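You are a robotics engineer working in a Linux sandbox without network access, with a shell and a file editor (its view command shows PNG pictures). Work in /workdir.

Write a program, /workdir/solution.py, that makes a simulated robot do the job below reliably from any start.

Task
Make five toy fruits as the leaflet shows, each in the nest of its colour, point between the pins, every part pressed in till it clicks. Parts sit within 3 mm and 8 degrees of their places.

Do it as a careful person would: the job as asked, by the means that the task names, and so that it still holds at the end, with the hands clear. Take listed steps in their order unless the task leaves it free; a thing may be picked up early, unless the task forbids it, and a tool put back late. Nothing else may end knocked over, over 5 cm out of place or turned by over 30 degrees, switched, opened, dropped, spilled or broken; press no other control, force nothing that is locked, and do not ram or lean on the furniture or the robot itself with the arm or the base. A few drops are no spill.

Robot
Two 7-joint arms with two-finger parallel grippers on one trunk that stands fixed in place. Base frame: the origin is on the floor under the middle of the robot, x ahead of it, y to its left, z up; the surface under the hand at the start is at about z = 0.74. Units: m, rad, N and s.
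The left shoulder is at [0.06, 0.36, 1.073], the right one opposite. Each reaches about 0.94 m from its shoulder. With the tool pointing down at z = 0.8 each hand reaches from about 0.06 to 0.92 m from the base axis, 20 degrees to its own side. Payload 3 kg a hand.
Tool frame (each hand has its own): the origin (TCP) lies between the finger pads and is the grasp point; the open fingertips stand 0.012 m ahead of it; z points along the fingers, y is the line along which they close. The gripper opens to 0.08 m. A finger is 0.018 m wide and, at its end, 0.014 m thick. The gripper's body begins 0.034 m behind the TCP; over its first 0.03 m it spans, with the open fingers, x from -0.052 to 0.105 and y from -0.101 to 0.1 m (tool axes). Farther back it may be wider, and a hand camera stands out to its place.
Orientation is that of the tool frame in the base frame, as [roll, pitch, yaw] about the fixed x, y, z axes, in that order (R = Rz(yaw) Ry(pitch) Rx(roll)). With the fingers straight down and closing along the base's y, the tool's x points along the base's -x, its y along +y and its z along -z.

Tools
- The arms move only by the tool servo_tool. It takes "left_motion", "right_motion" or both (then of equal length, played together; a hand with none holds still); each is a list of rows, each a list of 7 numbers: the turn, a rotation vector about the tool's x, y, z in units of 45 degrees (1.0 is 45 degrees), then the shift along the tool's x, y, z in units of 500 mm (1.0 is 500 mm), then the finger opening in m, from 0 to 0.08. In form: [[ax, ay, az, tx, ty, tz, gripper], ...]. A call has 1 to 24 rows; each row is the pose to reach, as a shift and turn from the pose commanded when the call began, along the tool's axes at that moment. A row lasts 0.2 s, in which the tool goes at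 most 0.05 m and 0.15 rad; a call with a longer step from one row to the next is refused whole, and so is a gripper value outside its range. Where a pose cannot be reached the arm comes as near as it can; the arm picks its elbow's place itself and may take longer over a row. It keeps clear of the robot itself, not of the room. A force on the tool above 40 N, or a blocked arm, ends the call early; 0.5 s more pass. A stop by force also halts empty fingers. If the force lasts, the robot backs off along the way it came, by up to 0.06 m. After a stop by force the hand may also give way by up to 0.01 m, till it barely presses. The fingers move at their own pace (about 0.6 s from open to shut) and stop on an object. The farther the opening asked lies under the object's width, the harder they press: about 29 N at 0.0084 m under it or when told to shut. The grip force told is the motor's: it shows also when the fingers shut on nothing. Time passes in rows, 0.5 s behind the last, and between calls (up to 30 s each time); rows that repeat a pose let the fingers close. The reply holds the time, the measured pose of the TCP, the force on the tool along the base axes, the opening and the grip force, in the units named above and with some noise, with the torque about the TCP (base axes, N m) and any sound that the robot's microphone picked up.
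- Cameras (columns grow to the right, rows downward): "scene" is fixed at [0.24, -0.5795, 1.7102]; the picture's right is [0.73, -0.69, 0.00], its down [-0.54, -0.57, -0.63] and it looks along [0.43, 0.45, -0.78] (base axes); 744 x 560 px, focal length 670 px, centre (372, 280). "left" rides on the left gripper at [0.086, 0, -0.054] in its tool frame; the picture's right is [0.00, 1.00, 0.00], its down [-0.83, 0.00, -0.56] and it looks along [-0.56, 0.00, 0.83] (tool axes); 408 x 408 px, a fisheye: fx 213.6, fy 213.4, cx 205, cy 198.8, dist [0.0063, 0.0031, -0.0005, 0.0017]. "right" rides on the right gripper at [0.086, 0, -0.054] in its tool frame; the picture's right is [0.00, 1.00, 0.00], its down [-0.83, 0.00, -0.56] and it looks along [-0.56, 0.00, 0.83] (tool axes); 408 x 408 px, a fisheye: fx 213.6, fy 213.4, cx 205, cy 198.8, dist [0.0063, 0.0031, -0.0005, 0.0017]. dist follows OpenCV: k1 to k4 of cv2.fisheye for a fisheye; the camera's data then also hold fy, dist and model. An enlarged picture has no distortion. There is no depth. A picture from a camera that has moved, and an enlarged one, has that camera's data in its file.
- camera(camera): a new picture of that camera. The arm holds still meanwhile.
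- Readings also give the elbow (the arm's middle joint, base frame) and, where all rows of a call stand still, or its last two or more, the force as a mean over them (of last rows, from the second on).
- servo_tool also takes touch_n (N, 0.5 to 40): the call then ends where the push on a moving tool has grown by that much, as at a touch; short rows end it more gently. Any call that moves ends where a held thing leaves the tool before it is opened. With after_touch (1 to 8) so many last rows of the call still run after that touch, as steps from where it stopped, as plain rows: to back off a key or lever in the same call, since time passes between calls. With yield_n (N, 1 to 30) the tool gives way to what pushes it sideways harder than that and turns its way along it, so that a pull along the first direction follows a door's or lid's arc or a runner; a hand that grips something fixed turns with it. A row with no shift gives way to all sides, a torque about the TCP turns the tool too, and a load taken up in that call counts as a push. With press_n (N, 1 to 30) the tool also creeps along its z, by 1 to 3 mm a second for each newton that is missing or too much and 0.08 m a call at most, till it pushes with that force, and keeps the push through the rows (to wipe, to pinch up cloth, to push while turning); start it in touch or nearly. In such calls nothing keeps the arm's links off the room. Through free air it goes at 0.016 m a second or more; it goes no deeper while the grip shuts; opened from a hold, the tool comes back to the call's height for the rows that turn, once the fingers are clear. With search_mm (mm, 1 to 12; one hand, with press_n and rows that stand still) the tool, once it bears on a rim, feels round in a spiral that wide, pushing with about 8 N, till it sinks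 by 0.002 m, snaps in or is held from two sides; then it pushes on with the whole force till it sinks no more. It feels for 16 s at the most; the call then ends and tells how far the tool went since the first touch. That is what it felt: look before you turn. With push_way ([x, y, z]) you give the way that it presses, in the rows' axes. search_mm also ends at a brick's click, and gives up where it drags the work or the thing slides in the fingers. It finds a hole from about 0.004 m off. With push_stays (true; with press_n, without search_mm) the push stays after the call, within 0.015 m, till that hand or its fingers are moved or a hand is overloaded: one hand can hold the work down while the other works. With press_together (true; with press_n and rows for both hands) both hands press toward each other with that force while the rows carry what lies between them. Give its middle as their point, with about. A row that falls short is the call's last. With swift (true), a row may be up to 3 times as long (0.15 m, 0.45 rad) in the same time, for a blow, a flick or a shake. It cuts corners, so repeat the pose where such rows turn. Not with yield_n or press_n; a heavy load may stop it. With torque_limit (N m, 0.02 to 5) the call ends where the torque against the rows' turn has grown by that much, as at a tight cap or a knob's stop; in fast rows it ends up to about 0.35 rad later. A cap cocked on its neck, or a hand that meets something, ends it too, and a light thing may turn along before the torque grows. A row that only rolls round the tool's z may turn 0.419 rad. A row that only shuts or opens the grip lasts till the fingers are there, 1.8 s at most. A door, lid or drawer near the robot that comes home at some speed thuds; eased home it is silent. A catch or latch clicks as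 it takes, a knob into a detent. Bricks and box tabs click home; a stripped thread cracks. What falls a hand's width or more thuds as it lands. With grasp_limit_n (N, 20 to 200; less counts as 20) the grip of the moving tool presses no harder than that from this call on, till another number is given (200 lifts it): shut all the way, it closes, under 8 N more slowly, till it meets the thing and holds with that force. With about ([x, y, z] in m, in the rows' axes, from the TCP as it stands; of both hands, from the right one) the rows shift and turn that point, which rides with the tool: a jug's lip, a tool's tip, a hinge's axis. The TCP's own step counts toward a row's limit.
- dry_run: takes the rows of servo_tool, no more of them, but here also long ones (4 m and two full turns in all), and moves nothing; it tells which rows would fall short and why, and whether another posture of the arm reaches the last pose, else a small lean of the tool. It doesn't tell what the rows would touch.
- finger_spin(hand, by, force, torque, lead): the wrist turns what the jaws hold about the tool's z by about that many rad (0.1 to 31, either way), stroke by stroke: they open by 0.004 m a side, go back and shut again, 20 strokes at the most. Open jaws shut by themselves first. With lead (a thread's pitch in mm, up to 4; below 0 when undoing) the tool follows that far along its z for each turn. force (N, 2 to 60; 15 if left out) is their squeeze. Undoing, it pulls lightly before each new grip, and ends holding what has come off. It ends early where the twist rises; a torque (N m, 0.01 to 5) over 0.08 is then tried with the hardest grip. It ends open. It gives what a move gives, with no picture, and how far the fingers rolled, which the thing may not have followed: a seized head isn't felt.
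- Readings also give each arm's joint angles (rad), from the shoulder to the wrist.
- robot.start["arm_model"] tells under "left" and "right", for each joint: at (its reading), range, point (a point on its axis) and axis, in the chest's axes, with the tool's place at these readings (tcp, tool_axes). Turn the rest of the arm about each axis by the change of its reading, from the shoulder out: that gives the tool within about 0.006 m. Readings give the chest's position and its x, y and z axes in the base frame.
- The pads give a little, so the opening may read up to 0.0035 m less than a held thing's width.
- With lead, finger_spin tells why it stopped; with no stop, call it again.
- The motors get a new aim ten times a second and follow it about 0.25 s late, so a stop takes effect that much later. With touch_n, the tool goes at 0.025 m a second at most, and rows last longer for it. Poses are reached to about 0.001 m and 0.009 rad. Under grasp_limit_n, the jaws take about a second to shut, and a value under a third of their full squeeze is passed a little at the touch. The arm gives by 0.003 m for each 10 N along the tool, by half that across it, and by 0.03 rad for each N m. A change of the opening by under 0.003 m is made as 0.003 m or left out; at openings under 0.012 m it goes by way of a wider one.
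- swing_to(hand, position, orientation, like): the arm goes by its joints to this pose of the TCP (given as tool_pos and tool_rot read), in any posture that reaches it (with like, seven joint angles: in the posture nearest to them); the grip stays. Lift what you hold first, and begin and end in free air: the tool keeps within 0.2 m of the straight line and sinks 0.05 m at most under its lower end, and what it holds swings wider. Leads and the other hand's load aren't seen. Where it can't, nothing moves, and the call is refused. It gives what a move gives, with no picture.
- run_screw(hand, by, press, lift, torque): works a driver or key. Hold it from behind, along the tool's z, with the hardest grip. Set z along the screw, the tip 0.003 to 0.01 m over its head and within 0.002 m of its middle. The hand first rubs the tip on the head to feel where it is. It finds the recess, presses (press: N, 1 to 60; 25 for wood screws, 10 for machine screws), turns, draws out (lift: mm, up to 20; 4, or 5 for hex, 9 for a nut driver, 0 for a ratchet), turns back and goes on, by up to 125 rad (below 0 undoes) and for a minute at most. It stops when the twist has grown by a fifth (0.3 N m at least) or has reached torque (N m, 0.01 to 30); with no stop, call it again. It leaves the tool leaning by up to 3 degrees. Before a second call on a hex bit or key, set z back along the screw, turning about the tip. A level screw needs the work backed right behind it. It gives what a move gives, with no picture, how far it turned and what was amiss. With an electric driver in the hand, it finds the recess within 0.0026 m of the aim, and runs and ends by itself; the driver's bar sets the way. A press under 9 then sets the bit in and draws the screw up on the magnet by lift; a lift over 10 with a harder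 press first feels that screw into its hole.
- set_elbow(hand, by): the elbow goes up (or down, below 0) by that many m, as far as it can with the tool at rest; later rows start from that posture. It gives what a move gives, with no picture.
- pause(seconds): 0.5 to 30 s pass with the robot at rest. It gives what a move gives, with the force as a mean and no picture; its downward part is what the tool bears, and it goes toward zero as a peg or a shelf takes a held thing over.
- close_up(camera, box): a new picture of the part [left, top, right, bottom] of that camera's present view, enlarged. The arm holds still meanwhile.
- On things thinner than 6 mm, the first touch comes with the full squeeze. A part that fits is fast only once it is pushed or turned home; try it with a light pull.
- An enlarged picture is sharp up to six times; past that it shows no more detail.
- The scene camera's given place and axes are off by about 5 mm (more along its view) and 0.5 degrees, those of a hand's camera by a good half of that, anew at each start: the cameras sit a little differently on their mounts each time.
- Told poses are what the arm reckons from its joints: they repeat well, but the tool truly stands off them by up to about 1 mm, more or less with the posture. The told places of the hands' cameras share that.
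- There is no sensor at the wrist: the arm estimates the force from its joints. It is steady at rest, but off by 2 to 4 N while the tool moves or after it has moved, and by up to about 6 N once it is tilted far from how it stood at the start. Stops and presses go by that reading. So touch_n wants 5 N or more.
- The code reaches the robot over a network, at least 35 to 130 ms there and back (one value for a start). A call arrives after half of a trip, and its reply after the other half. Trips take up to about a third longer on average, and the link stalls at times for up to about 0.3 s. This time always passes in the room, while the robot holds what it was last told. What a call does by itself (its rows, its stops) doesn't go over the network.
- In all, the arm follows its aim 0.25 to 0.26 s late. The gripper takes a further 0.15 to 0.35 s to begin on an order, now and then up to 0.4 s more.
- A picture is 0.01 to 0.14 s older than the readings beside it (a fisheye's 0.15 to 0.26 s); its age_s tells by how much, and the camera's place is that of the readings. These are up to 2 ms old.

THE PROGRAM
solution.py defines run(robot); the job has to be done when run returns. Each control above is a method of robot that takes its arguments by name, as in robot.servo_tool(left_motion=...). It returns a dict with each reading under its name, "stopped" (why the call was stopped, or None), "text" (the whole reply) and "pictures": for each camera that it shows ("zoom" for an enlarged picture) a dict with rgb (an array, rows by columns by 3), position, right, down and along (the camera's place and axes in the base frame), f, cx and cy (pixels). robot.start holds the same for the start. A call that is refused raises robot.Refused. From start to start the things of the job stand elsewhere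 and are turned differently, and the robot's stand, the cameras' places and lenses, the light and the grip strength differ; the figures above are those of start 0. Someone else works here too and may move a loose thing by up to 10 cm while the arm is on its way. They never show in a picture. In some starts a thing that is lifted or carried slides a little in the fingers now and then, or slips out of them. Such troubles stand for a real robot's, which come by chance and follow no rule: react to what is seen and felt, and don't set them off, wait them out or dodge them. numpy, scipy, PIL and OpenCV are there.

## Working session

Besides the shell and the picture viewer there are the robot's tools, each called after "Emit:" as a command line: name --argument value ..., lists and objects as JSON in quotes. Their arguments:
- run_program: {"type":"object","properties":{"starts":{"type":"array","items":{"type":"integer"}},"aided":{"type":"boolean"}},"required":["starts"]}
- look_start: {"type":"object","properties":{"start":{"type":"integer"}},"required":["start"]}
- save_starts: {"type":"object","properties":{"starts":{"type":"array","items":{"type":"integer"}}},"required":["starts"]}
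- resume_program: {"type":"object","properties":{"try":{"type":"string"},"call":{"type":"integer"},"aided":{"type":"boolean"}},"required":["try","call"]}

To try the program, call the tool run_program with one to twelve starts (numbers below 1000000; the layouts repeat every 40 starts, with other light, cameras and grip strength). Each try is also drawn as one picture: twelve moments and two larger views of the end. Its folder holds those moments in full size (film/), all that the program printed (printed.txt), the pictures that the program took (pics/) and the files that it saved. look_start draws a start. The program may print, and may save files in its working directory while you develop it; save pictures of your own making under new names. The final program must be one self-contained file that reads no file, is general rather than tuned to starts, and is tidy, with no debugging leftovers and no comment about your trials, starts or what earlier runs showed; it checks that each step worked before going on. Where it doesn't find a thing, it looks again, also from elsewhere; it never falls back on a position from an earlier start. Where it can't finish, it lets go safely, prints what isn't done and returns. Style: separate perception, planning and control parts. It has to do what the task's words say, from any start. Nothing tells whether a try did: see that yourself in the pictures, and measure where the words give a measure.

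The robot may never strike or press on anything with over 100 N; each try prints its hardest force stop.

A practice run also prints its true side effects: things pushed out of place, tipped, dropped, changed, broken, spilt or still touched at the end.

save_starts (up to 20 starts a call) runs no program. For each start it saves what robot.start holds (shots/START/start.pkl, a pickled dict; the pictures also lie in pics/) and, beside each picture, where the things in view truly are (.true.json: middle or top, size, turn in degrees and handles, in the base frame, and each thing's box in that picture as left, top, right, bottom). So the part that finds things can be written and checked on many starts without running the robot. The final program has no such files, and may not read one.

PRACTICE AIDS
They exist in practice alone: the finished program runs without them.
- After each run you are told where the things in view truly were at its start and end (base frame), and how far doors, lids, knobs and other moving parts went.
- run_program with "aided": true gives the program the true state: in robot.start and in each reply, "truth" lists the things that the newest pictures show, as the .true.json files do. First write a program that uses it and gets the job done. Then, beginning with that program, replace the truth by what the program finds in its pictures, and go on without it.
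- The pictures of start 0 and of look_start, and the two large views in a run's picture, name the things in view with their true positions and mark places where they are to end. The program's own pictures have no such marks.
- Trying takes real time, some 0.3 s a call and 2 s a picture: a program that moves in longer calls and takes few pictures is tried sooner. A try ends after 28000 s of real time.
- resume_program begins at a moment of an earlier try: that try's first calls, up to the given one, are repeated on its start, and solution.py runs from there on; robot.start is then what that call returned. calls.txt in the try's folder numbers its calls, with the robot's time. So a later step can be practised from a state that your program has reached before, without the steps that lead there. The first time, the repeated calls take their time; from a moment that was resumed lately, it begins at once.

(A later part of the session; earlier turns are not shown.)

```bash
cd /workdir && cat src/p5*.py
```

```text
PATIENCE = 16       # moves spent on a step before it is put off, and again before it is given up
# Places from which the table is searched, group by group.
VANTAGES = [[(0.58, -0.3, 1.0), (0.58, 0.15, 1.0)]]
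VANTAGES += [[(x, y, 0.94)] for x in (0.68, 0.48) for y in (-0.1, -0.42, 0.25)]
# Where on a lying part the fingertips press, and how far apart they stand for it.
FINGERTIP_PRESS = {"back": (shift(z=0.8 * MM), 0.018), "sprig": (shift(4.4 * MM, 0, 3.3 * MM), 0.0),
                   "face": (shift(z=16.8 * MM), 0.0)}


class Job:
    def __init__(self, robot):
        self.link = Link(robot)
        self.hands = {side: Hand(self.link, side) for side in ("left", "right")}
        self.arms = {side: hand.arm for side, hand in self.hands.items()}
        self.world = World()
        self.active = None

    @property
    def new_joints(self):
        """How many more joints were heard to close than are on record; below 0 after one has popped."""
        return self.link.clicks - self.world.joints()

    # Moving about

    def travel(self, hand, goal):
        if lies_level(goal) != lies_level(hand.pose):
            turned = goal if lies_level(goal) else HAND_DOWN
            hand.swing(rigid((0.5, 0.45 * hand.arm.shoulder[1], 1.0), turned[:3, :3]))
        obstacles = self.world.obstacles([each.load for each in self.hands.values()])
        hand.move(*route(hand.arm, hand.pose, goal, hand.opening, obstacles))

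    def park(self, hand):
        home = shift(0.42, 1.25 * hand.arm.shoulder[1], 1.0) @ HAND_DOWN
        if distance(hand.pose, home) > 0.03:
            self.travel(hand, home)
        if hand.twisted:
            hand.swing()

    def take_hand(self, side):
        """Give one hand the table, with the other out of its way."""
        for hand in self.hands.values():
            if hand.side != side or (hand.twisted and hand.load is None):
                self.park(hand)
        self.active = side
        return self.hands[side]

    def nearest_hand(self, tool):
        """The hand that takes a pose with ease, the one at work if it can."""
        return self.take_hand(max(self.arms, key=lambda side: min(self.arms[side].reserve(tool), 0.02)
                                  + 0.01 * (side == self.active)))

    # Finding things

    def scan(self, place):
        """Pictures of the table round a place, from above it."""
        hand = self.take_hand("left" if place[1] > 0 else "right")
        hand.set_jaws(0.08)
        self.travel(hand, shift(*place) @ HAND_DOWN)
        camera = (hand.pose @ hand.mount)[:3, 3]
        tiles = camera + grid([0.12, 0.75], [-0.58, 0, 0.58], [-1]) * (camera[2] - PART_Z)
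        return hand, [hand.look(tile, 0.45 * np.linalg.norm(tile - camera)) for tile in tiles]

    def calibrate_cameras(self):
        for hand in self.hands.values():
            hand.set_jaws(0.08)
            self.park(hand)
        for side, hand in self.hands.items():
            for x in (0.42, 0.34, 0.5):
                self.travel(hand, shift(x, 0.7 * hand.arm.shoulder[1], 0.92) @ HAND_DOWN)
                if hand.calibrate():
                    break
            else:
                raise Trouble(f"the {side} camera does not show the finger pads")

    def locate_leaflet(self):
        hand = self.take_hand("right")
        target = np.array([0.92, -0.1, TABLE_Z + 0.08])
        views = []
        for y in (0.02, -0.26):
            yaw = np.degrees(np.arctan2(target[1] - y, 0.42))
            self.travel(hand, shift(0.52, y, 1.02) @ turn("z", yaw) @ turn("y", -28) @ HAND_DOWN)
            views.append(hand.look(target, 0.4))
        fit = find_leaflet(views)
        if fit.quality > 0.15:
            self.world.leaflet = fit.pose

    def locate_jig(self):
        for place in itertools.chain(*VANTAGES):
            guess = rough_jig(self.scan(place)[1])
            above = shift(*np.clip(guess[:2, 3], -0.45, 0.68), 0.95) @ HAND_DOWN
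            hand = self.nearest_hand(above)
            self.travel(hand, above)
            view = hand.look(guess[:3, 3], 0.19)
            fit = fit_jig(view, guess, 6)
            colours = label_colours(view, fit.pose)
            if fit.quality > FAIR_FIT and len(set(colours)) == len(colours):
                self.world.jig = fit.pose
                self.world.nests = [Nest(*pair, {}) for pair in zip(colours, LABEL_OFFSETS)]
                return
        raise Trouble("the jig was not found")

    def glimpse(self, place, sightings, patches):
        """Scan from a place; add the parts that lie level to sightings, other colour to patches."""
        world = self.world
        hand, views = self.scan(place)
        for colour, seen in sightings.items():
            seated = [part for part in world.parts if part.seated]
            hidden = world.lookalikes(colour, seated, 4 * MM)
            tried = []
            for spot in (spot for view in views for spot in coloured_spots(view.without(hidden), colour)):
                known = tried + [fit.pose[:3, 3] for _, fit in seen]
                if not on_table(spot) or any(np.linalg.norm(spot - other) < 0.022 for other in known):
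                    continue
                tried.append(spot)
                kind, fit = identify(hand.look(spot, 0.045).without(hidden), colour, spot)
                if fit.quality < GOOD_FIT or not on_table(fit.pose[:3, 3]):
                    patches[colour].append((fit.quality, spot))
                elif all(distance(fit.pose, other.pose) > 0.012 for _, other in seen):
                    seen.append((kind, fit))

    def survey(self, needed):
        """Find the loose parts anew, from more and more places until the needed ones are there."""
        world = self.world
        sightings = {colour: [] for colour in COLOURS if world.loose(colour)}
        inspected = []
        for places in VANTAGES:
            patches = {colour: [] for colour in sightings}
            for place in places:
                self.glimpse(place, sightings, patches)
            for colour, seen in sightings.items():
                world.assign(colour, seen)
            for part in needed:
                if part.missing and self.search(part, patches[part.colour], inspected):
                    sightings[part.colour].append((part.kind, Fit(part.pose, 1.0)))
            if not any(part.missing for part in needed):
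                return
        # A part that shows clearly nowhere is half hidden, as a sprig is that stands in a shell.
        for part, _, fit in sorted(inspected, key=lambda entry: -entry[2].quality):
            if part.missing and fit.quality >= POOR_FIT:
                part.pose, part.missing, part.hidden = fit.pose, False, True

    def search(self, part, patches, inspected):
        """Inspect the likeliest patches, and the place where a part was lost, until it is found."""
        spots = [spot for _, spot in sorted(patches, key=lambda entry: -entry[0])[:3]]
        spots += [] if part.pose is None else [np.r_[part.pose[:2, 3], PART_Z]]
        for spot in spots:
            known = [place for other, place, _ in inspected if other is part]
            known += [other.pose[:3, 3] for other in self.world.loose(part.colour) if not other.missing]
            if all(np.linalg.norm(spot - place) > 0.02 for place in known):
                inspected.append((part, spot, self.inspect(part, spot)))
                if not part.missing:
                    return True
        return False

    def look_at(self, hand, part, point, radius):
        """A picture for measuring a part, blind to other things of its colour."""
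        hidden = self.world.lookalikes(part.colour, self.world.placed([part]), 1.5 * MM)
        return hand.look(point, radius).without(hidden)

    def inspect(self, part, spot):
        """Measure a part that may lie in any way near a spot, looking from several sides."""
        obstacles = self.world.obstacles()
        looks = {side: plan_looks(arm, spot, obstacles) for side, arm in self.arms.items()}
        hand = self.take_hand(max(looks, key=lambda side: looks[side][0] + 0.1 * (side == self.active)))
        hand.set_jaws(0.08)
        views = []
        for tool in looks[hand.side][1]:
            self.travel(hand, tool)
            views.append(self.look_at(hand, part, spot, 0.05))
        fit = find_tumbled(views, part.kind, part.colour, spot) if views else Fit(None, 0.0)
        if part.kind == "face" and fit.quality > 0 and self.world.on_its_back(part, fit.pose, 3 * MM):
            fit = find_level(views, part.kind, part.colour, fit.pose[:3, 3])
        part.hidden = fit.quality >= POOR_FIT and not part.missing and agree(fit.pose, part.pose)
        part.missing, part.stray = not (part.hidden or fit.quality >= FAIR_FIT), False
        if not part.missing:
            part.pose = fit.pose
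        return fit

    def confirm(self, hand, part):
        """Measure a loose part anew from close by; it is a stray unless it lies much as expected."""
        view = self.look_at(hand, part, part.pose[:3, 3], 0.038)
        fit = find_part([view], part.kind, part.colour, around(part.pose, [0], [-20, 20]), 0.02,
                        spread=(4, 4, 4, 2, 2, 10))
        if part.kind == "face" and lean(fit.pose) < 20 and self.world.on_its_back(part, fit.pose, 10 * MM):
            fit.pose = align_groove(view, fit.pose)
        clear = fit.quality >= (FAIR_FIT if agree(fit.pose, part.pose) else GOOD_FIT)
        if clear:
            part.pose = fit.pose
        part.stray, part.hidden = not (clear or part.hidden), False
        return not part.stray

    def measure_seat(self, hand, kind, nest, tool):
        """Measure a seat from close by with the hand that is to use it, turned as it will be."""
        world = self.world
        if kind == "back":
            label = world.label(nest)[:3, 3]
            self.travel(hand, look_pose(tool, label + [0, 0, 0.01]))
            fit = fit_jig(hand.look(label, 0.07), world.jig, 2)
            if fit.quality > 0.45:
                world.jig = fit.pose
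        else:
            back = nest.parts["back"]
            self.travel(hand, look_pose(tool, back.pose[:3, 3]))
            fit = fit_outline([hand.look(back.pose[:3, 3], 0.032)], SHAPES["back"], back.colour, back.pose,
                              np.array([2, 2, 0.5, 0.3, 0.3, 3]), visible=lambda points: points[:, 2] > -4 * MM)
            if fit.quality > 0.5:
                back.pose = fit.pose
        return world.seat(kind, nest)

    def check_grip(self, hand, strict=True):
        """Measure how the held part sits in the fingers; if strict, only a small slide will do."""
        part, guess = hand.load, hand.pose @ hand.grip
        fit = find_held(self.look_at(hand, part, guess[:3, 3], 0.03), part.kind, part.colour, guess)
        slide = max(distance(fit.pose, guess) / (2 * MM), angle(fit.pose, guess) / 4) if strict else 0
        if slide <= 3 and fit.quality >= (FAIR_FIT if slide < 1 else GOOD_FIT):
            hand.grip = inverse(hand.pose) @ fit.pose
        elif strict:
            raise Trouble(f"the {part} has shifted in the fingers")

    # Handling parts

    def approach(self, hand, part, tool):
        """Look at a part from behind the pose that is to take it; return whether it lies as planned."""
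        planned = part.pose
        hand.set_jaws(0.06)
        self.travel(hand, look_pose(tool, planned[:3, 3]))
        return self.confirm(hand, part) and distance(part.pose, planned) < 0.01 and angle(part.pose, planned) < 12

    def pick(self, hand, part, grasp):
        """Grip and lift a part that the hand has approached."""
        world = self.world
        for other in world.placed([part]):
            if not other.seated and distance(other.pose, part.pose) < 0.075:
                self.confirm(hand, other)
        tool = grasp.tool(part.pose, world.floor(part.pose[:3, 3]) - 2 * MM)
        part.failed.append(grasp)
        hand.set_jaws(best_opening(tool, grasp.hold.width, world.obstacles([part]))[0])
        hand.move(tool @ shift(z=-0.028), exact=True)
        hand.feel_toward(tool)
        if (inverse(hand.pose) @ grasp.tool(part.pose))[2, 3] + grasp.hold.depth > FINGERTIP + 2.5 * MM:
            raise Trouble(f"the fingers met something beside the {part}")
        hand.take(part, part.pose, grasp)
        part.pressed = False
        hand.rise(0.035)
        part.failed.clear()
        part.shoves.clear()

    def push(self, part):
        """Shove a part that lies awkwardly aside; return whether there was room to try."""
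        stroke = plan_push(self.world, self.arms, part)
        if stroke is None:
            return False
        side, start, end = stroke
        hand, before = self.take_hand(side), part.pose
        way = unit((end - start)[:3, 3])
        part.shoves.append(way)
        hand.set_jaws(0.0)
        self.travel(hand, shift(z=0.04) @ start)
        part.stray = True
        if not hand.feel_toward(start):
            hand.feel_toward(end)
            part.pose = rigid(0.8 * distance(hand.pose, start) * way) @ before
            hand.move(rigid(-3 * MM * way) @ hand.pose)
        hand.rise(0.04)
        self.inspect(part, part.pose[:3, 3])
        if distance(part.pose, before) > 8 * MM:
            part.failed.clear()
            part.shoves.clear()
        return True

    def stand_back(self, hand, part, pose):
        """Leave a part that was let go at pose, and measure how it has come to lie."""
        part.pose = pose
        hand.move(look_pose(hand.pose, pose[:3, 3]))
        hand.set_jaws(0.06)
        self.confirm(hand, part)

    def set_down(self, hand, goal=None):
        """Lay the held part on the table, by touch."""
        if goal is None:
            goal = plan_rest(self.world, hand.arm, hand.load, hand.grip)
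        tool = goal @ inverse(hand.grip)
        self.travel(hand, shift(z=0.03) @ tool)
        hand.feel_toward(shift(z=-3 * MM) @ tool, force=6)
        self.stand_back(hand, hand.release(), goal)

    def hand_over(self, giver, wedged=False):
        """Pass the held part to the other hand, which lays it down turned over. A leaf that is
        wedged in a pad is twisted out of it."""
        part = giver.load
        taking, meeting = plan_handover(self.world, self.arms, part, giver.grasp)
        taker = self.hands[taking.side]
        taker.set_jaws(taking.hold.width + 0.012)
        self.travel(giver, meeting @ inverse(giver.grip))
        self.travel(taker, taking.tool(meeting) @ shift(z=-0.08))
        self.check_grip(giver, strict=False)
        pose = giver.pose @ giver.grip
        taker.move(taking.tool(pose) @ shift(z=-0.028), exact=True)
        if taker.feel_toward(taking.tool(pose)):
            raise Trouble(f"the hands touched while passing the {part}")
        taker.take(part, pose, taking)
        if wedged and giver.grasp.hold is not FORK_HOLD:
            pivot = giver.pose @ shift(z=giver.grasp.hold.depth)
            wrung = pivot @ turn("y", 20 if giver.grasp.flipped else -20) @ inverse(pivot) @ giver.pose
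            giver.feel_toward(wrung, force=20)
        giver.release(gap=0.08)
        if giver.feel_toward(giver.pose @ shift(z=-0.025), force=15):
            taker.release(gap=0.08)
            part.stray = True
            raise Trouble(f"the {part} sticks to the {giver.side} hand")
        giver.back_off(0.06)
        self.set_down(self.take_hand(taker.side))

    def place(self, hand, nest):
        """Lay the held part on its seat, without pressing it."""
        part = hand.load
        seat = self.measure_seat(hand, part.kind, nest, self.world.seat(part.kind, nest) @ inverse(hand.grip))
        self.check_grip(hand)
        tool = seat @ inverse(hand.grip)
        hand.move(shift(z=0.03) @ tool)
        if hand.feel_toward(shift(z=6 * MM) @ tool, force=8):
            raise Trouble(f"the {part} met something above its seat")
        for height in (6 * MM, 1 * MM):
            hand.move(shift(z=height) @ tool, exact=True)
        self.stand_back(hand, hand.release(), seat)

    def ready(self, part, nest):
        """Whether a part only wants pressing."""
        return not part.pressed and lies_in_place(part, self.world.seat(part.kind, nest), self.new_joints > 0)

    def press_home(self, part, nest):
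        """Press a part that lies on its seat with the fingertips, if a last look finds it in place."""
        seat = self.world.seat(part.kind, nest)
        hand = self.nearest_hand(seat @ HAND_DOWN)
        if not (self.approach(hand, part, seat @ HAND_DOWN) and self.ready(part, nest)):
            return
        touch, opening = FINGERTIP_PRESS[part.kind]
        tool = rigid((part.pose @ touch)[:3, 3], seat[:3, :3]) @ HAND_DOWN @ shift(z=-FINGERTIP)
        hand.set_jaws(opening)
        self.travel(hand, shift(z=0.03) @ tool)
        hand.move(shift(z=4 * MM) @ tool, exact=True)
        part.pressed = part.stray = True
        hand.push_down()
        if self.new_joints > 0:
            nest.add(part, seat)
            self.link.clicks = self.world.joints()
        hand.rise(0.035)

    def transfer(self, part, nest):
        """Take a part one move nearer to its seat."""
        for other in self.world.intruders(part, self.world.seat(part.kind, nest)):
            if not self.push(other):
                raise Trouble(f"the {other} lies in the way of the {part}")
            return
        plan = plan_transfer(self.world, self.arms, part, nest, self.active)
        if (plan is None or len(part.failed) > 2 * len(part.shoves) + 2) and self.push(part):
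            return
        if plan is None:
            part.stray = True
            raise Trouble(f"neither hand can take the {part}")
        hand = self.take_hand(plan.grasp.side)
        as_planned = self.approach(hand, part, plan.grasp.tool(part.pose))
        if not as_planned or self.ready(part, nest):
            return
        self.pick(hand, part, plan.grasp)
        if self.new_joints < 0:
            raise Trouble(f"a joint popped as the {part} was lifted")
        if plan.target == "seat":
            self.place(hand, nest)
        elif plan.target == "table":
            self.set_down(hand, plan.goal)
        else:
            self.hand_over(hand)

    def clear_hands(self):
        """After trouble: draw the hands back, and lay down or give up what they hold."""
        self.link.call("pause", seconds=1.5)
        for hand in sorted(self.hands.values(), key=lambda hand: hand.load is not None):
            part = hand.load
            if part is not None and hand.opening < EMPTY_GRIP:
                part.pose, part.missing, hand.load = hand.pose @ hand.grip, True, None
            if hand.load is not None and self.new_joints > 0:
                self.stand_back(hand, hand.release(), hand.pose @ hand.grip)
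            if hand.load is None and (hand.pose[2, 3] < TRAVEL_Z - 0.02 or lies_level(hand.pose)):
                hand.back_off(0.04)
            if hand.twisted:
                hand.swing()
            if hand.load is not None:
                self.set_down(self.take_hand(hand.side))

    def recover(self):
        for _ in range(3):
            try:
                return self.clear_hands()
            except Trouble as trouble:
                print(f"While recovering: {trouble}")
        for hand in self.hands.values():
            if hand.load is not None:
                hand.load.missing = True
                hand.release()

    # The job

    def locate(self, part):
        """Look for a part if its place is in doubt; return whether it is known."""
        for hand in self.hands.values():
            if part.kind == "sprig" and (part.stray or part.missing) and hand.feels_something():
                hand.load = part
                self.hand_over(self.take_hand(hand.side), wedged=True)
        for _ in range(3):
            if part.stray and not part.missing:
                self.inspect(part, part.pose[:3, 3])
            if part.missing:
                self.survey([part])
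            if part.missing or not part.stray:
                break
        return not part.missing

    def advance(self, kind, nest):
        """Make the next move toward getting a part clicked home; return whether it was found."""
        part = self.world.part_for(kind, nest)
        if not self.locate(part):
            print(f"The {kind} of the {nest.colour} fruit was not found.")
            return False
        if self.ready(part, nest):
            self.press_home(part, nest)
        else:
            self.transfer(part, nest)
        return True

    def review(self):
        """After a joint was heard to pop, go over the topmost parts until the loose one is found."""
        for nest in self.world.nests:
            if nest.parts and self.new_joints < 0:
                part = nest.remove_top()
                self.press_home(part, nest)
                if part.pressed:
                    nest.add(part, self.world.seat(part.kind, nest))
        self.link.clicks = max(self.link.clicks, self.world.joints())

    def work(self):
        world = self.world
        self.calibrate_cameras()
        self.locate_leaflet()
        self.locate_jig()
        self.survey(world.parts)
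        world.note_layout()
        moves = Counter()
        while True:
            try:
                self.review()
                steps = [step for step in world.steps() if moves[step] < 2 * PATIENCE]
                if not steps:
                    return
                step = min(steps, key=lambda step: moves[step] >= PATIENCE)
                moves[step] += 1
                if not self.advance(*step):
                    moves[step] += PATIENCE
            except Trouble as trouble:
                print(f"Trouble: {trouble}")
                self.recover()

    def finish(self):
        undone = [f"{nest.colour} {kind}" for nest in self.world.nests for kind in KINDS
                  if kind not in nest.parts]
        if self.world.nests:
            print("Not done: " + ", ".join(undone) if undone else "All five fruits are made.")
        for hand in self.hands.values():
            self.park(hand)


def run(robot):
    job = Job(robot)
    for stage in (job.work, job.finish):
        try:
            stage()
        except Trouble as trouble:
            print(f"Not done: {trouble}")
            job.recover()
```

```bash
cd /workdir && cat src/p4*.py
```

```text
# ---------------------------------------------------------------------------------------
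# Control
# ---------------------------------------------------------------------------------------

EMPTY_GRIP = 1.5 * MM
# Postures with the elbow up and so away from the walls: the tool pointing down, or level and inward.
POSTURE_DOWN, POSTURE_LEVEL = [0, 0, 0, 2, 0, 1, 0], [0, 0.3, 0, 2.3, 1.7, 1.5, -0.8]


class Trouble(Exception):
    """A step did not work out; the job looks again and tries anew."""


class Link:
    """Calls to the robot, with its latest readings and a count of the joints that were heard to close."""

    def __init__(self, robot):
        self.robot = robot
        self.readings = robot.start
        self.clicks = 0

    def call(self, name, **arguments):
        try:
            reply = getattr(self.robot, name)(**arguments)
        except self.robot.Refused as refusal:
            raise Trouble(f"{name} was refused: {refusal}") from refusal
        if "left_tool_pos" in reply:
            self.readings = reply
        sounds = " ".join(line for line in reply["text"].splitlines() if line.startswith("heard"))
        self.clicks += sounds.count("snap") + sounds.count("click") - sounds.count("pop")
        return reply


class Hand:
    """One gripper with its camera."""

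    def __init__(self, link, side):
        self.link, self.side = link, side
        self.arm = Arm(link.robot.start, side)
        self.jaws = float(np.clip(self.opening, 0, 0.08))
        self.mount = CAMERA_MOUNT
        self.white = np.ones(3, np.float32)
        self.load = None                # the part that it holds
        self.grasp = None               # how that part was taken
        self.grip = None                # its pose in the tool's frame

    @property
    def pose(self):
        readings = self.link.readings
        return rigid(readings[self.side + "_tool_pos"],
                     Rotation.from_euler("xyz", readings[self.side + "_tool_rot"]).as_matrix())

    @property
    def opening(self):
        return self.link.readings[self.side + "_opening"]

    @property
    def twisted(self):
        """Whether the elbow has wandered to the side, which costs the wrist its range."""
        return abs(self.link.readings[self.side + "_joint angles"][2]) > 0.9

    def swing(self, goal=None):
        """Draw back into free air and go from there by the joints, to arrive with the elbow up.
        Without a goal the tool stays in that place."""
        x, y, z = self.pose[:3, 3]
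        if z < 0.95:
            for place in (x, y, z + 0.05), (min(x, 0.55), y, 0.97):
                self.follow(self.arm.between(self.pose, rigid(place, self.pose[:3, :3])))
        goal = self.pose if goal is None else goal
        self.link.call("swing_to", hand=self.side, position=goal[:3, 3].tolist(),
                       orientation=Rotation.from_matrix(goal[:3, :3]).as_euler("xyz").tolist(),
                       like=POSTURE_LEVEL if lies_level(goal) else POSTURE_DOWN)

    def play(self, steps, **options):
        """Play rows given as poses in the tool's present frame; return why they stopped, if so."""
        rows = [[*map(float, np.r_[rotation_vector(step) / 45, step[:3, 3] / 0.5]), self.jaws]
                for step in steps]
        stopped = self.link.call("servo_tool", **{self.side + "_motion": rows}, **options)["stopped"]
        if self.load is not None and self.opening < EMPTY_GRIP:
            raise Trouble(f"the {self.load} slipped out of the fingers")
        return stopped

    def follow(self, poses):
        poses = poses + poses[-1:] * 2
        for first in range(0, len(poses), 16):
            here = inverse(self.pose)
            stopped = self.play([here @ pose for pose in poses[first:first + 16]])
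            if stopped:
                raise Trouble(f"the {self.side} arm {stopped}")

    def move(self, *corners, exact=False):
        """Go by straight lines; an exact move then takes out what the arm fell short by."""
        legs = zip((self.pose,) + corners, corners)
        self.follow([pose for start, end in legs for pose in self.arm.between(start, end)])
        goal = corners[-1]
        for _ in range(2):
            if distance(self.pose, goal) > (0.35 * MM if exact else 5 * MM):
                self.follow(self.arm.between(self.pose, goal))
        if distance(self.pose, goal) > (2.5 * MM if exact else 20 * MM):
            raise Trouble(f"the {self.side} arm fell short")

    def feel_toward(self, goal, force=7):
        """Go ever more slowly toward a pose until it is reached; return whether the hand touched."""
        step = inverse(self.pose) @ goal
        way = np.r_[step[:3, 3] / MM, rotation_vector(step)]
        shares = 1 - np.linspace(1, 0, 21)[1:] ** 2.2
        return bool(self.play([twist(share * way) for share in shares], touch_n=force))

    def rise(self, height):
        self.move(shift(z=height) @ self.pose)

    def back_off(self, length):
        self.move(self.pose @ shift(z=-length))

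    def set_jaws(self, opening):
        if opening != self.jaws:
            self.jaws = float(min(opening, 0.08))
            self.play([np.eye(4)] * 3)

    def take(self, part, pose, grasp):
        """Shut the fingers on a part that lies at pose."""
        grip, width = inverse(self.pose) @ pose, grasp.hold.width
        self.set_jaws(grasp.hold.shut_to)
        if not -6 * MM < self.opening - width < 3 * MM:
            self.set_jaws(width + 7 * MM)
            raise Trouble(f"the fingers missed the {part}")
        self.load, self.grasp, self.grip = part, grasp, grip

    def feels_something(self):
        """Shut the fingers; return whether anything is between them."""
        self.set_jaws(0.0)
        return self.opening >= EMPTY_GRIP

    def release(self, gap=7 * MM):
        """Open the fingers a little; return the part that they held."""
        part, self.load = self.load, None
        self.set_jaws(self.opening + gap)
        return part

    def push_down(self):
        """Push straight down, harder and harder until something clicks."""
        clicks = self.link.clicks
        for force in (16, 23, 30):
            if self.link.clicks <= clicks:
                down = [float(-component) for component in self.pose[2, :3]]
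                self.play([np.eye(4)] * 10, press_n=force, push_way=down)

    def look(self, point, radius):
        """An enlarged picture of what lies within a radius of a point."""
        camera = self.pose @ self.mount
        lens = self.link.robot.start["pictures"][self.side]
        size = np.array(lens["rgb"].shape[1::-1])
        local = transform(inverse(camera), point)
        off_axis = np.arctan2(np.hypot(*local[:2]), local[2])
        middle = unit(local[:2]) * off_axis * lens["f"] + [lens["cx"], lens["cy"]]
        half = np.clip(np.arctan(radius / np.linalg.norm(local)) * lens["f"], 30, 140)
        middle = np.clip(middle, half, size - half)
        box = [int(round(value)) for value in (*(middle - half), *(middle + half))]
        picture = self.link.call("close_up", camera=self.side, box=box)["pictures"]["zoom"]
        fingers = [transform(self.pose, cloud) for cloud in finger_clouds(self.opening)]
        return View(picture, camera, self.white).without(fingers)

    def calibrate(self):
        """Learn the camera's tint and, from the pads that it sees, its true place on the hand."""
        picture = self.link.call("camera", camera=self.side)["pictures"][self.side]
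        self.white = white_balance(picture["rgb"][40:230, 60:350])
        views = [self.look(transform(self.pose, np.array([0, side * (self.opening / 2 + 0.005), 0.003])),
                           0.02) for side in (-1, 1)]
        for view in views:
            view.pose, view.blind = CAMERA_MOUNT, 0 * view.blind
        fit = calibrate_mount(views, self.opening)
        if fit.quality > 0.6:
            self.mount = fit.pose
        return fit.quality > 0.6
```

```bash
cd /workdir && sed -n 1,330p src/p3*.py
```

```text
# ---------------------------------------------------------------------------------------
# Planning
# ---------------------------------------------------------------------------------------

KINDS = ("back", "sprig", "face")


@dataclass(eq=False)
class Part:
    kind: str
    colour: str
    pose: np.ndarray = None         # where it was last seen or left
    missing: bool = True            # has to be looked for
    stray: bool = False             # has to be looked at from several sides
    hidden: bool = False            # lies as expected, though a single picture did not show that
    pressed: bool = False           # has been pressed since it was last laid down
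    seated: bool = False
    failed: list = field(default_factory=list)      # grasps that did not get hold of it
    shoves: list = field(default_factory=list)      # ways in which it would not be pushed

    def __str__(self):
        return "sprig" if self.kind == "sprig" else f"{self.colour} {self.kind} shell"

    def cloud(self):
        return transform(self.pose, SHAPES[self.kind].sparse)


@dataclass(eq=False)
class Nest:
    colour: str
    offset: float
    parts: dict                     # those that have clicked home, by kind

    def add(self, part, seat):
        part.pose, part.seated, part.stray, part.pressed = seat, True, False, False
        self.parts[part.kind] = part

    def remove_top(self):
        _, part = self.parts.popitem()
        part.seated = False
        return part


@dataclass
class Slab:
    """A flat, rectangular thing on the table; a tray's rim stands higher than its floor."""
    pose: np.ndarray
    size: tuple
    floor: float
    rim: float

    def covers(self, point):
        return np.all(np.abs(transform(inverse(self.pose), point)[:2]) < np.array(self.size) / 2)

    def cloud(self):
        xs, ys = (np.linspace(-0.5, 0.5, int(length / 0.004)) * length for length in self.size)
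        rim = np.vstack([grid(xs, ys[[0, -1]], [self.rim]), grid(xs[[0, -1]], ys, [self.rim])])
        return transform(self.pose, np.vstack([rim, grid(xs[::3], ys[::3], [self.floor - 3 * MM])]))


def slab_under(kind, poses):
    """The tray, rest or board on which the five parts of a kind are laid out."""
    middle, sides, yaw = cv2.minAreaRect(np.float32([pose[:2, 3] / MM for pose in poses]))
    pose = shift(middle[0] * MM, middle[1] * MM, TABLE_Z) @ turn("z", yaw + 90 * (sides[0] < sides[1]))
    return Slab(pose, *HOLDER_SLABS[kind])


class World:
    """What is known of the table and the things on it."""

    def __init__(self):
        self.jig = None
        self.leaflet = None
        self.nests = []
        self.layout = []            # kinds and poses of the parts as they were laid out
        self.holders = []           # the slabs on which they lay
        self.parts = [Part(kind, colour) for colour in FRUIT_COLOURS for kind in ("back", "face")]
        self.parts += [Part("sprig", "leaf") for _ in FRUIT_COLOURS]

    def loose(self, colour):
        return [part for part in self.parts if part.colour == colour and not part.seated]

    def placed(self, without=()):
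        """The parts whose places are known."""
        return [part for part in self.parts if not part.missing and part not in without]

    def joints(self):
        return sum(len(nest.parts) for nest in self.nests)

    def steps(self):
        """The steps that can be taken now, in the leaflet's order: one whole fruit, then the
        other four kind by kind."""
        return [(kind, nest) for batch in (self.nests[:1], self.nests[1:])
                for stage, kind in enumerate(KINDS) for nest in batch if len(nest.parts) == stage]

    def note_layout(self):
        """Remember where the holders stand, and order the parts from left to right."""
        self.layout = [(part.kind, part.pose) for part in self.placed()]
        for kind in KINDS:
            poses = [part.pose for part in self.placed() if part.kind == kind]
            if len(poses) == len(FRUIT_COLOURS):
                self.holders.append(slab_under(kind, poses))
        self.parts.sort(key=lambda part: np.inf if part.missing else -part.pose[1, 3])

    def part_for(self, kind, nest):
        alike = [part for part in self.parts if part.kind == kind and part.colour in ("leaf", nest.colour)]
        return alike[self.nests.index(nest) if kind == "sprig" else 0]

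    def label(self, nest):
        return self.jig @ shift(y=nest.offset)

    def seat(self, kind, nest):
        """Where a part belongs; one that goes on the back shell halves that shell's turn in the nest."""
        in_nest = self.label(nest) @ NEST_FROM_LABEL
        if kind == "back":
            return in_nest
        back = nest.parts["back"].pose
        return back @ SEAT_ON_BACK[kind] @ turn("z", heading(inverse(back) @ in_nest) / 2)

    def on_its_back(self, face, pose, within):
        """Whether a face shell at pose lies on its back shell, against which its rim doesn't show."""
        return any(other.colour == face.colour and distance(other.pose @ SEAT_ON_BACK["face"], pose) < within
                   for other in self.placed([face]))

    def intruders(self, part, seat):
        """Other loose parts that lie on a part's seat or right beside it."""
        return [other for other in self.placed([part])
                if not other.seated and distance(other.pose, seat) < 0.045]

    def slabs(self):
        plate = [] if self.jig is None else [Slab(self.jig @ shift(0.04, 0, -0.012), *JIG_SLAB)]
        return self.holders + plate

    def floor(self, point):
        """Height of the table or of the slab under a point."""
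        return TABLE_Z + max((slab.floor for slab in self.slabs() if slab.covers(point)), default=0)

    def lookalikes(self, colour, parts, margin):
        """Point clouds of what could be mistaken for a part of a colour: labels, prints, given parts."""
        clouds = [transform(self.label(nest), LABEL_CORNERS * MM)
                  for nest in self.nests if nest.colour == colour]
        clouds += [part.cloud() for part in parts if part.colour == colour]
        clouds = [cloud + margin * unit(cloud - cloud.mean(0)) for cloud in clouds]
        if self.leaflet is not None:
            prints = LEAFLET_POINTS[LEAFLET_POINTS[:, 2] > 0.03]
            clouds.append(transform(self.leaflet @ turn("y", LEAFLET_LEAN), prints))
        return clouds

    def assign(self, colour, sightings):
        """Match what was seen of a colour with its loose parts; those that have moved are strays."""
        parts = self.loose(colour)
        costs = np.array([[0.08 * (part.kind != kind) - 0.01 * fit.quality
                           + (0.1 if part.pose is None else min(distance(part.pose, fit.pose), 0.1))
                           for kind, fit in sightings] for part in parts])
        matches = dict(zip(*linear_sum_assignment(costs.reshape(len(parts), len(sightings)))))
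        for index, part in enumerate(parts):
            if index not in matches:
                part.missing = True
                continue
            kind, fit = sightings[matches[index]]
            pose = fit.pose if part.kind == kind else fit.pose @ turn("x", 180)
            if part.missing or distance(part.pose, pose) > 8 * MM or angle(part.pose, pose) > 20:
                part.stray = part.pose is not None or part.kind != kind or fit.quality < GOOD_FIT
                part.pose, part.missing = pose, False

    def obstacles(self, without=()):
        """A point cloud of everything that the hand should not touch, the table apart."""
        clouds = [thing.cloud() for thing in self.placed(without) + self.slabs()]
        clouds += [transform(pose, HOLDER_POINTS[kind]) for kind, pose in self.layout]
        if self.jig is not None:
            clouds.append(transform(self.jig, JIG_POINTS))
        if self.leaflet is not None:
            clouds.append(transform(self.leaflet @ turn("y", LEAFLET_LEAN), LEAFLET_POINTS))
        return np.vstack(clouds + [np.zeros((1, 3))])


def jig_points():
    """Points on the nests, their pins and the lugs that hold the plate down."""
    ring = np.radians(np.arange(0, 360, 15))
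    nest = np.vstack([np.c_[17 * np.cos(ring), 17 * np.sin(ring), np.full(len(ring), -9)],
                      grid([19.6], [-10.5, 10.5], [-2])]) * MM
    lugs = grid(np.linspace(32, 56, 5), [-178, -168, 168, 178], [-7]) * MM
    return np.vstack([transform(shift(y=y) @ NEST_FROM_LABEL, nest) for y in LABEL_OFFSETS] + [lugs])


JIG_POINTS = jig_points()
JIG_SLAB = (0.098, 0.318), 0.012, 0.012
HOLDER_SLABS = {"back": ((0.21, 0.15), 0.004, 0.014), "sprig": ((0.3, 0.044), 0.008, 0.008),
                "face": ((0.208, 0.138), 0.009, 0.009)}
HOLDER_POINTS = {"back": np.zeros((0, 3)), "face": grid([0], [0], [0, 0.006, 0.012]),
                 "sprig": grid([-0.016, -0.003, 0.01], [-0.014, 0, 0.014], [-0.004])}
LEAFLET_POINTS = grid([-0.005], np.linspace(-0.56, 0.56, 25) * LEAFLET_SIZE[0],
                      np.linspace(0, LEAFLET_SIZE[1], 16))


def hand_boxes(opening):
    """Fingers, body, camera and wrist as boxes (pose, half sizes) in the tool's frame."""
    boxes = [(shift(0, 0, -0.067), (0.030, 0.104, 0.036)),
             (shift(-0.038, 0, -0.075), (0.017, 0.025, 0.032)),
             (CAMERA_MOUNT @ shift(z=-0.014), (0.025, 0.025, 0.018)),
             (shift(0, 0, -0.2), (0.055, 0.055, 0.11))]
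    for side in (-1, 1):
        boxes += [(shift(0, side * (opening / 2 + 0.007), 0.003), (0.0085, 0.007, 0.009)),
                  (shift(0, side * (opening / 2 + 0.011), -0.007) @ turn("x", side * 27)
                   @ shift(z=-0.012), (0.0105, 0.0045, 0.014))]
    return boxes


def clearance(tool, opening, obstacles):
    """The least gap between the hand and the obstacles or the table."""
    gaps = []
    for pose, half in hand_boxes(opening):
        pose = tool @ pose
        outside = np.abs(transform(inverse(pose), obstacles)) - half
        gaps.append(np.min(np.linalg.norm(np.maximum(outside, 0), axis=1)
                           + np.minimum(outside.max(1), 0)))
        gaps.append(pose[2, 3] - np.abs(pose[2, :3]) @ half - TABLE_Z + 3 * MM)
    return min(gaps)


class Arm:
    """The reach of one arm and the range of its last joint, from the robot's own model."""

    def __init__(self, start, side):
        model = start["arm_model"][side]
        chest = rigid(start["chest position"], np.array(start["chest axes"]).T)
        joints = transform(chest, np.array(model["point"]))
        tool = chest @ rigid(model["tcp"], np.array(model["tool_axes"]).T)
        self.side = side
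        self.shoulder = joints[1]
        self.length = np.linalg.norm(joints[3] - joints[1]) + np.linalg.norm(joints[5] - joints[3])
        wrist = transform(inverse(tool), joints[5])
        self.wrist_aside, self.wrist_back = np.hypot(*wrist[:2]), wrist[2]
        sense = np.sign(model["axis"][6][2])
        self.middle_yaw = (heading(tool @ HAND_DOWN) - self.bearing(tool)
                           + sense * np.degrees(np.mean(model["range"][6]) - model["at"][6]))
        self.yaw_range = np.degrees(np.ptp(model["range"][6])) / 2 - 10

    def bearing(self, tool):
        x, y, _ = tool[:3, 3] - self.shoulder
        return np.degrees(np.arctan2(y, x))

    def easiest_yaw(self, tool):
        """The middle of the wrist's range; a tool that lies nearly level is turned by the forearm."""
        return 0 if lies_level(tool) else self.bearing(tool) + self.middle_yaw

    def yaw(self, tool):
        """The tool's turn about the vertical, unwound the way the wrist has to make it."""
        x, y, z, w = Rotation.from_matrix((tool @ HAND_DOWN)[:3, :3]).as_quat()
        middle = self.easiest_yaw(tool)
        return middle + (np.degrees(2 * np.arctan2(z, w)) - middle + 180) % 360 - 180

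    def reserve(self, tool):
        """How much farther the arm could stretch; below 0 if it cannot take the pose."""
        if abs(self.yaw(tool) - self.easiest_yaw(tool)) > self.yaw_range:
            return -1.0
        x, y, z = transform(inverse(tool), self.shoulder)
        return self.length - np.hypot(np.hypot(x, y) - self.wrist_aside, z - self.wrist_back)

    def between(self, start, end):
        """Poses from start to end, a row apart, easing in and out."""
        yaws = self.yaw(start), self.yaw(end)
        first, last = (turn("z", -yaw) @ pose for yaw, pose in zip(yaws, (start, end)))
        swing = rotation_vector(inverse(first) @ last)
        rows = max(distance(start, end) / 0.03, (abs(yaws[1] - yaws[0]) + np.linalg.norm(swing)) / 5.4)
        shares = np.linspace(0, 1, int(rows) + 2)[1:]
        return [rigid(start[:3, 3] + s * (end - start)[:3, 3],
                      (turn("z", yaws[0] + s * (yaws[1] - yaws[0])) @ first
                       @ twist(np.r_[0, 0, 0, s * swing]))[:3, :3])
                for s in shares ** 2 * (3 - 2 * shares)]


TRAVEL_Z = TABLE_Z + 0.09
LOOK_DISTANCE = 0.058


def look_pose(tool, point):
    """The tool, turned as given, stood back so that its camera sees a point past the fingers."""
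    return rigid(point, tool[:3, :3]) @ shift(z=-LOOK_DISTANCE)


def plan_looks(arm, point, obstacles):
    """Up to three poses that show a point from different sides, and how good a set they are."""
    bearing = arm.bearing(rigid(point))
    options = []
    for yaw, tilt in grid(np.arange(-140, 141, 20), [0, 15, 30, 45]):
        tool = turn("z", bearing) @ turn("y", -tilt) @ turn("z", yaw) @ HAND_DOWN
        tool = look_pose(tool, point) @ shift(z=-0.015)
        sight = unit((tool @ CAMERA_MOUNT)[:3, 3] - point)
        if sight[2] > 0.5 and arm.reserve(tool) > 5 * MM and clearance(tool, 0.08, obstacles) > 0.012:
            options.append((tool, sight, 0.002 * (tilt + 0.5 * abs(yaw))))
    best = (-np.inf, [])
    for chosen in itertools.combinations(options, min(3, len(options))):
        tools, sights, costs = zip(*chosen) if chosen else ((), (), ())
        apart = min((np.linalg.norm(a - b) for a, b in itertools.combinations(sights, 2)), default=-1)
        if min(apart, 0.7) - sum(costs) > best[0]:
            best = (min(apart, 0.7) - sum(costs), sorted(tools, key=arm.yaw))
    return best


def route(arm, start, end, opening, obstacles):
    """Corners of a way over the things on the table, drawn back from whatever is in the way."""
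    if distance(start, end) < 0.02 and angle(start, end) < 15:
        return [end]
    best = (-np.inf, None)
    for back, extra in sorted(itertools.product((0, 0.05, 0.1, 0.2), (0, 0.03, 0.07)), key=sum):
        over = [shift(z=max(0, TRAVEL_Z + extra - pose[2, 3])) @ pose for pose in (start, end)]
        corners = [start, over[0], shift(-back) @ over[0], shift(-back) @ over[1], over[1], end]
        corners = [b for a, b in zip(corners, corners[1:]) if not np.allclose(a, b)]
        poses = [pose for a, b in zip([start] + corners, corners) for pose in arm.between(a, b)
                 if min(distance(pose, start), distance(pose, end)) > 0.015
                 or min(angle(pose, start), angle(pose, end)) > 10]
        gap = min((min(clearance(pose, opening, obstacles), 3 * arm.reserve(pose) + 0.01)
                   for pose in poses), default=1)
        if gap > 0.012:
            return corners
        best = max(best, (gap, corners), key=lambda entry: entry[0])
    return best[1]


@dataclass(frozen=True, eq=False)
class Hold:
    """A way to grip a part: across its width, the pads bearing on a line through a point."""
    point: np.ndarray
    depth: float                    # where that line lies along the fingers, from the TCP
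    width: float
    azimuths: tuple                 # turns about the part's z at which the pads still fit
    shut_to: float = 0.0            # the opening that is asked for
```

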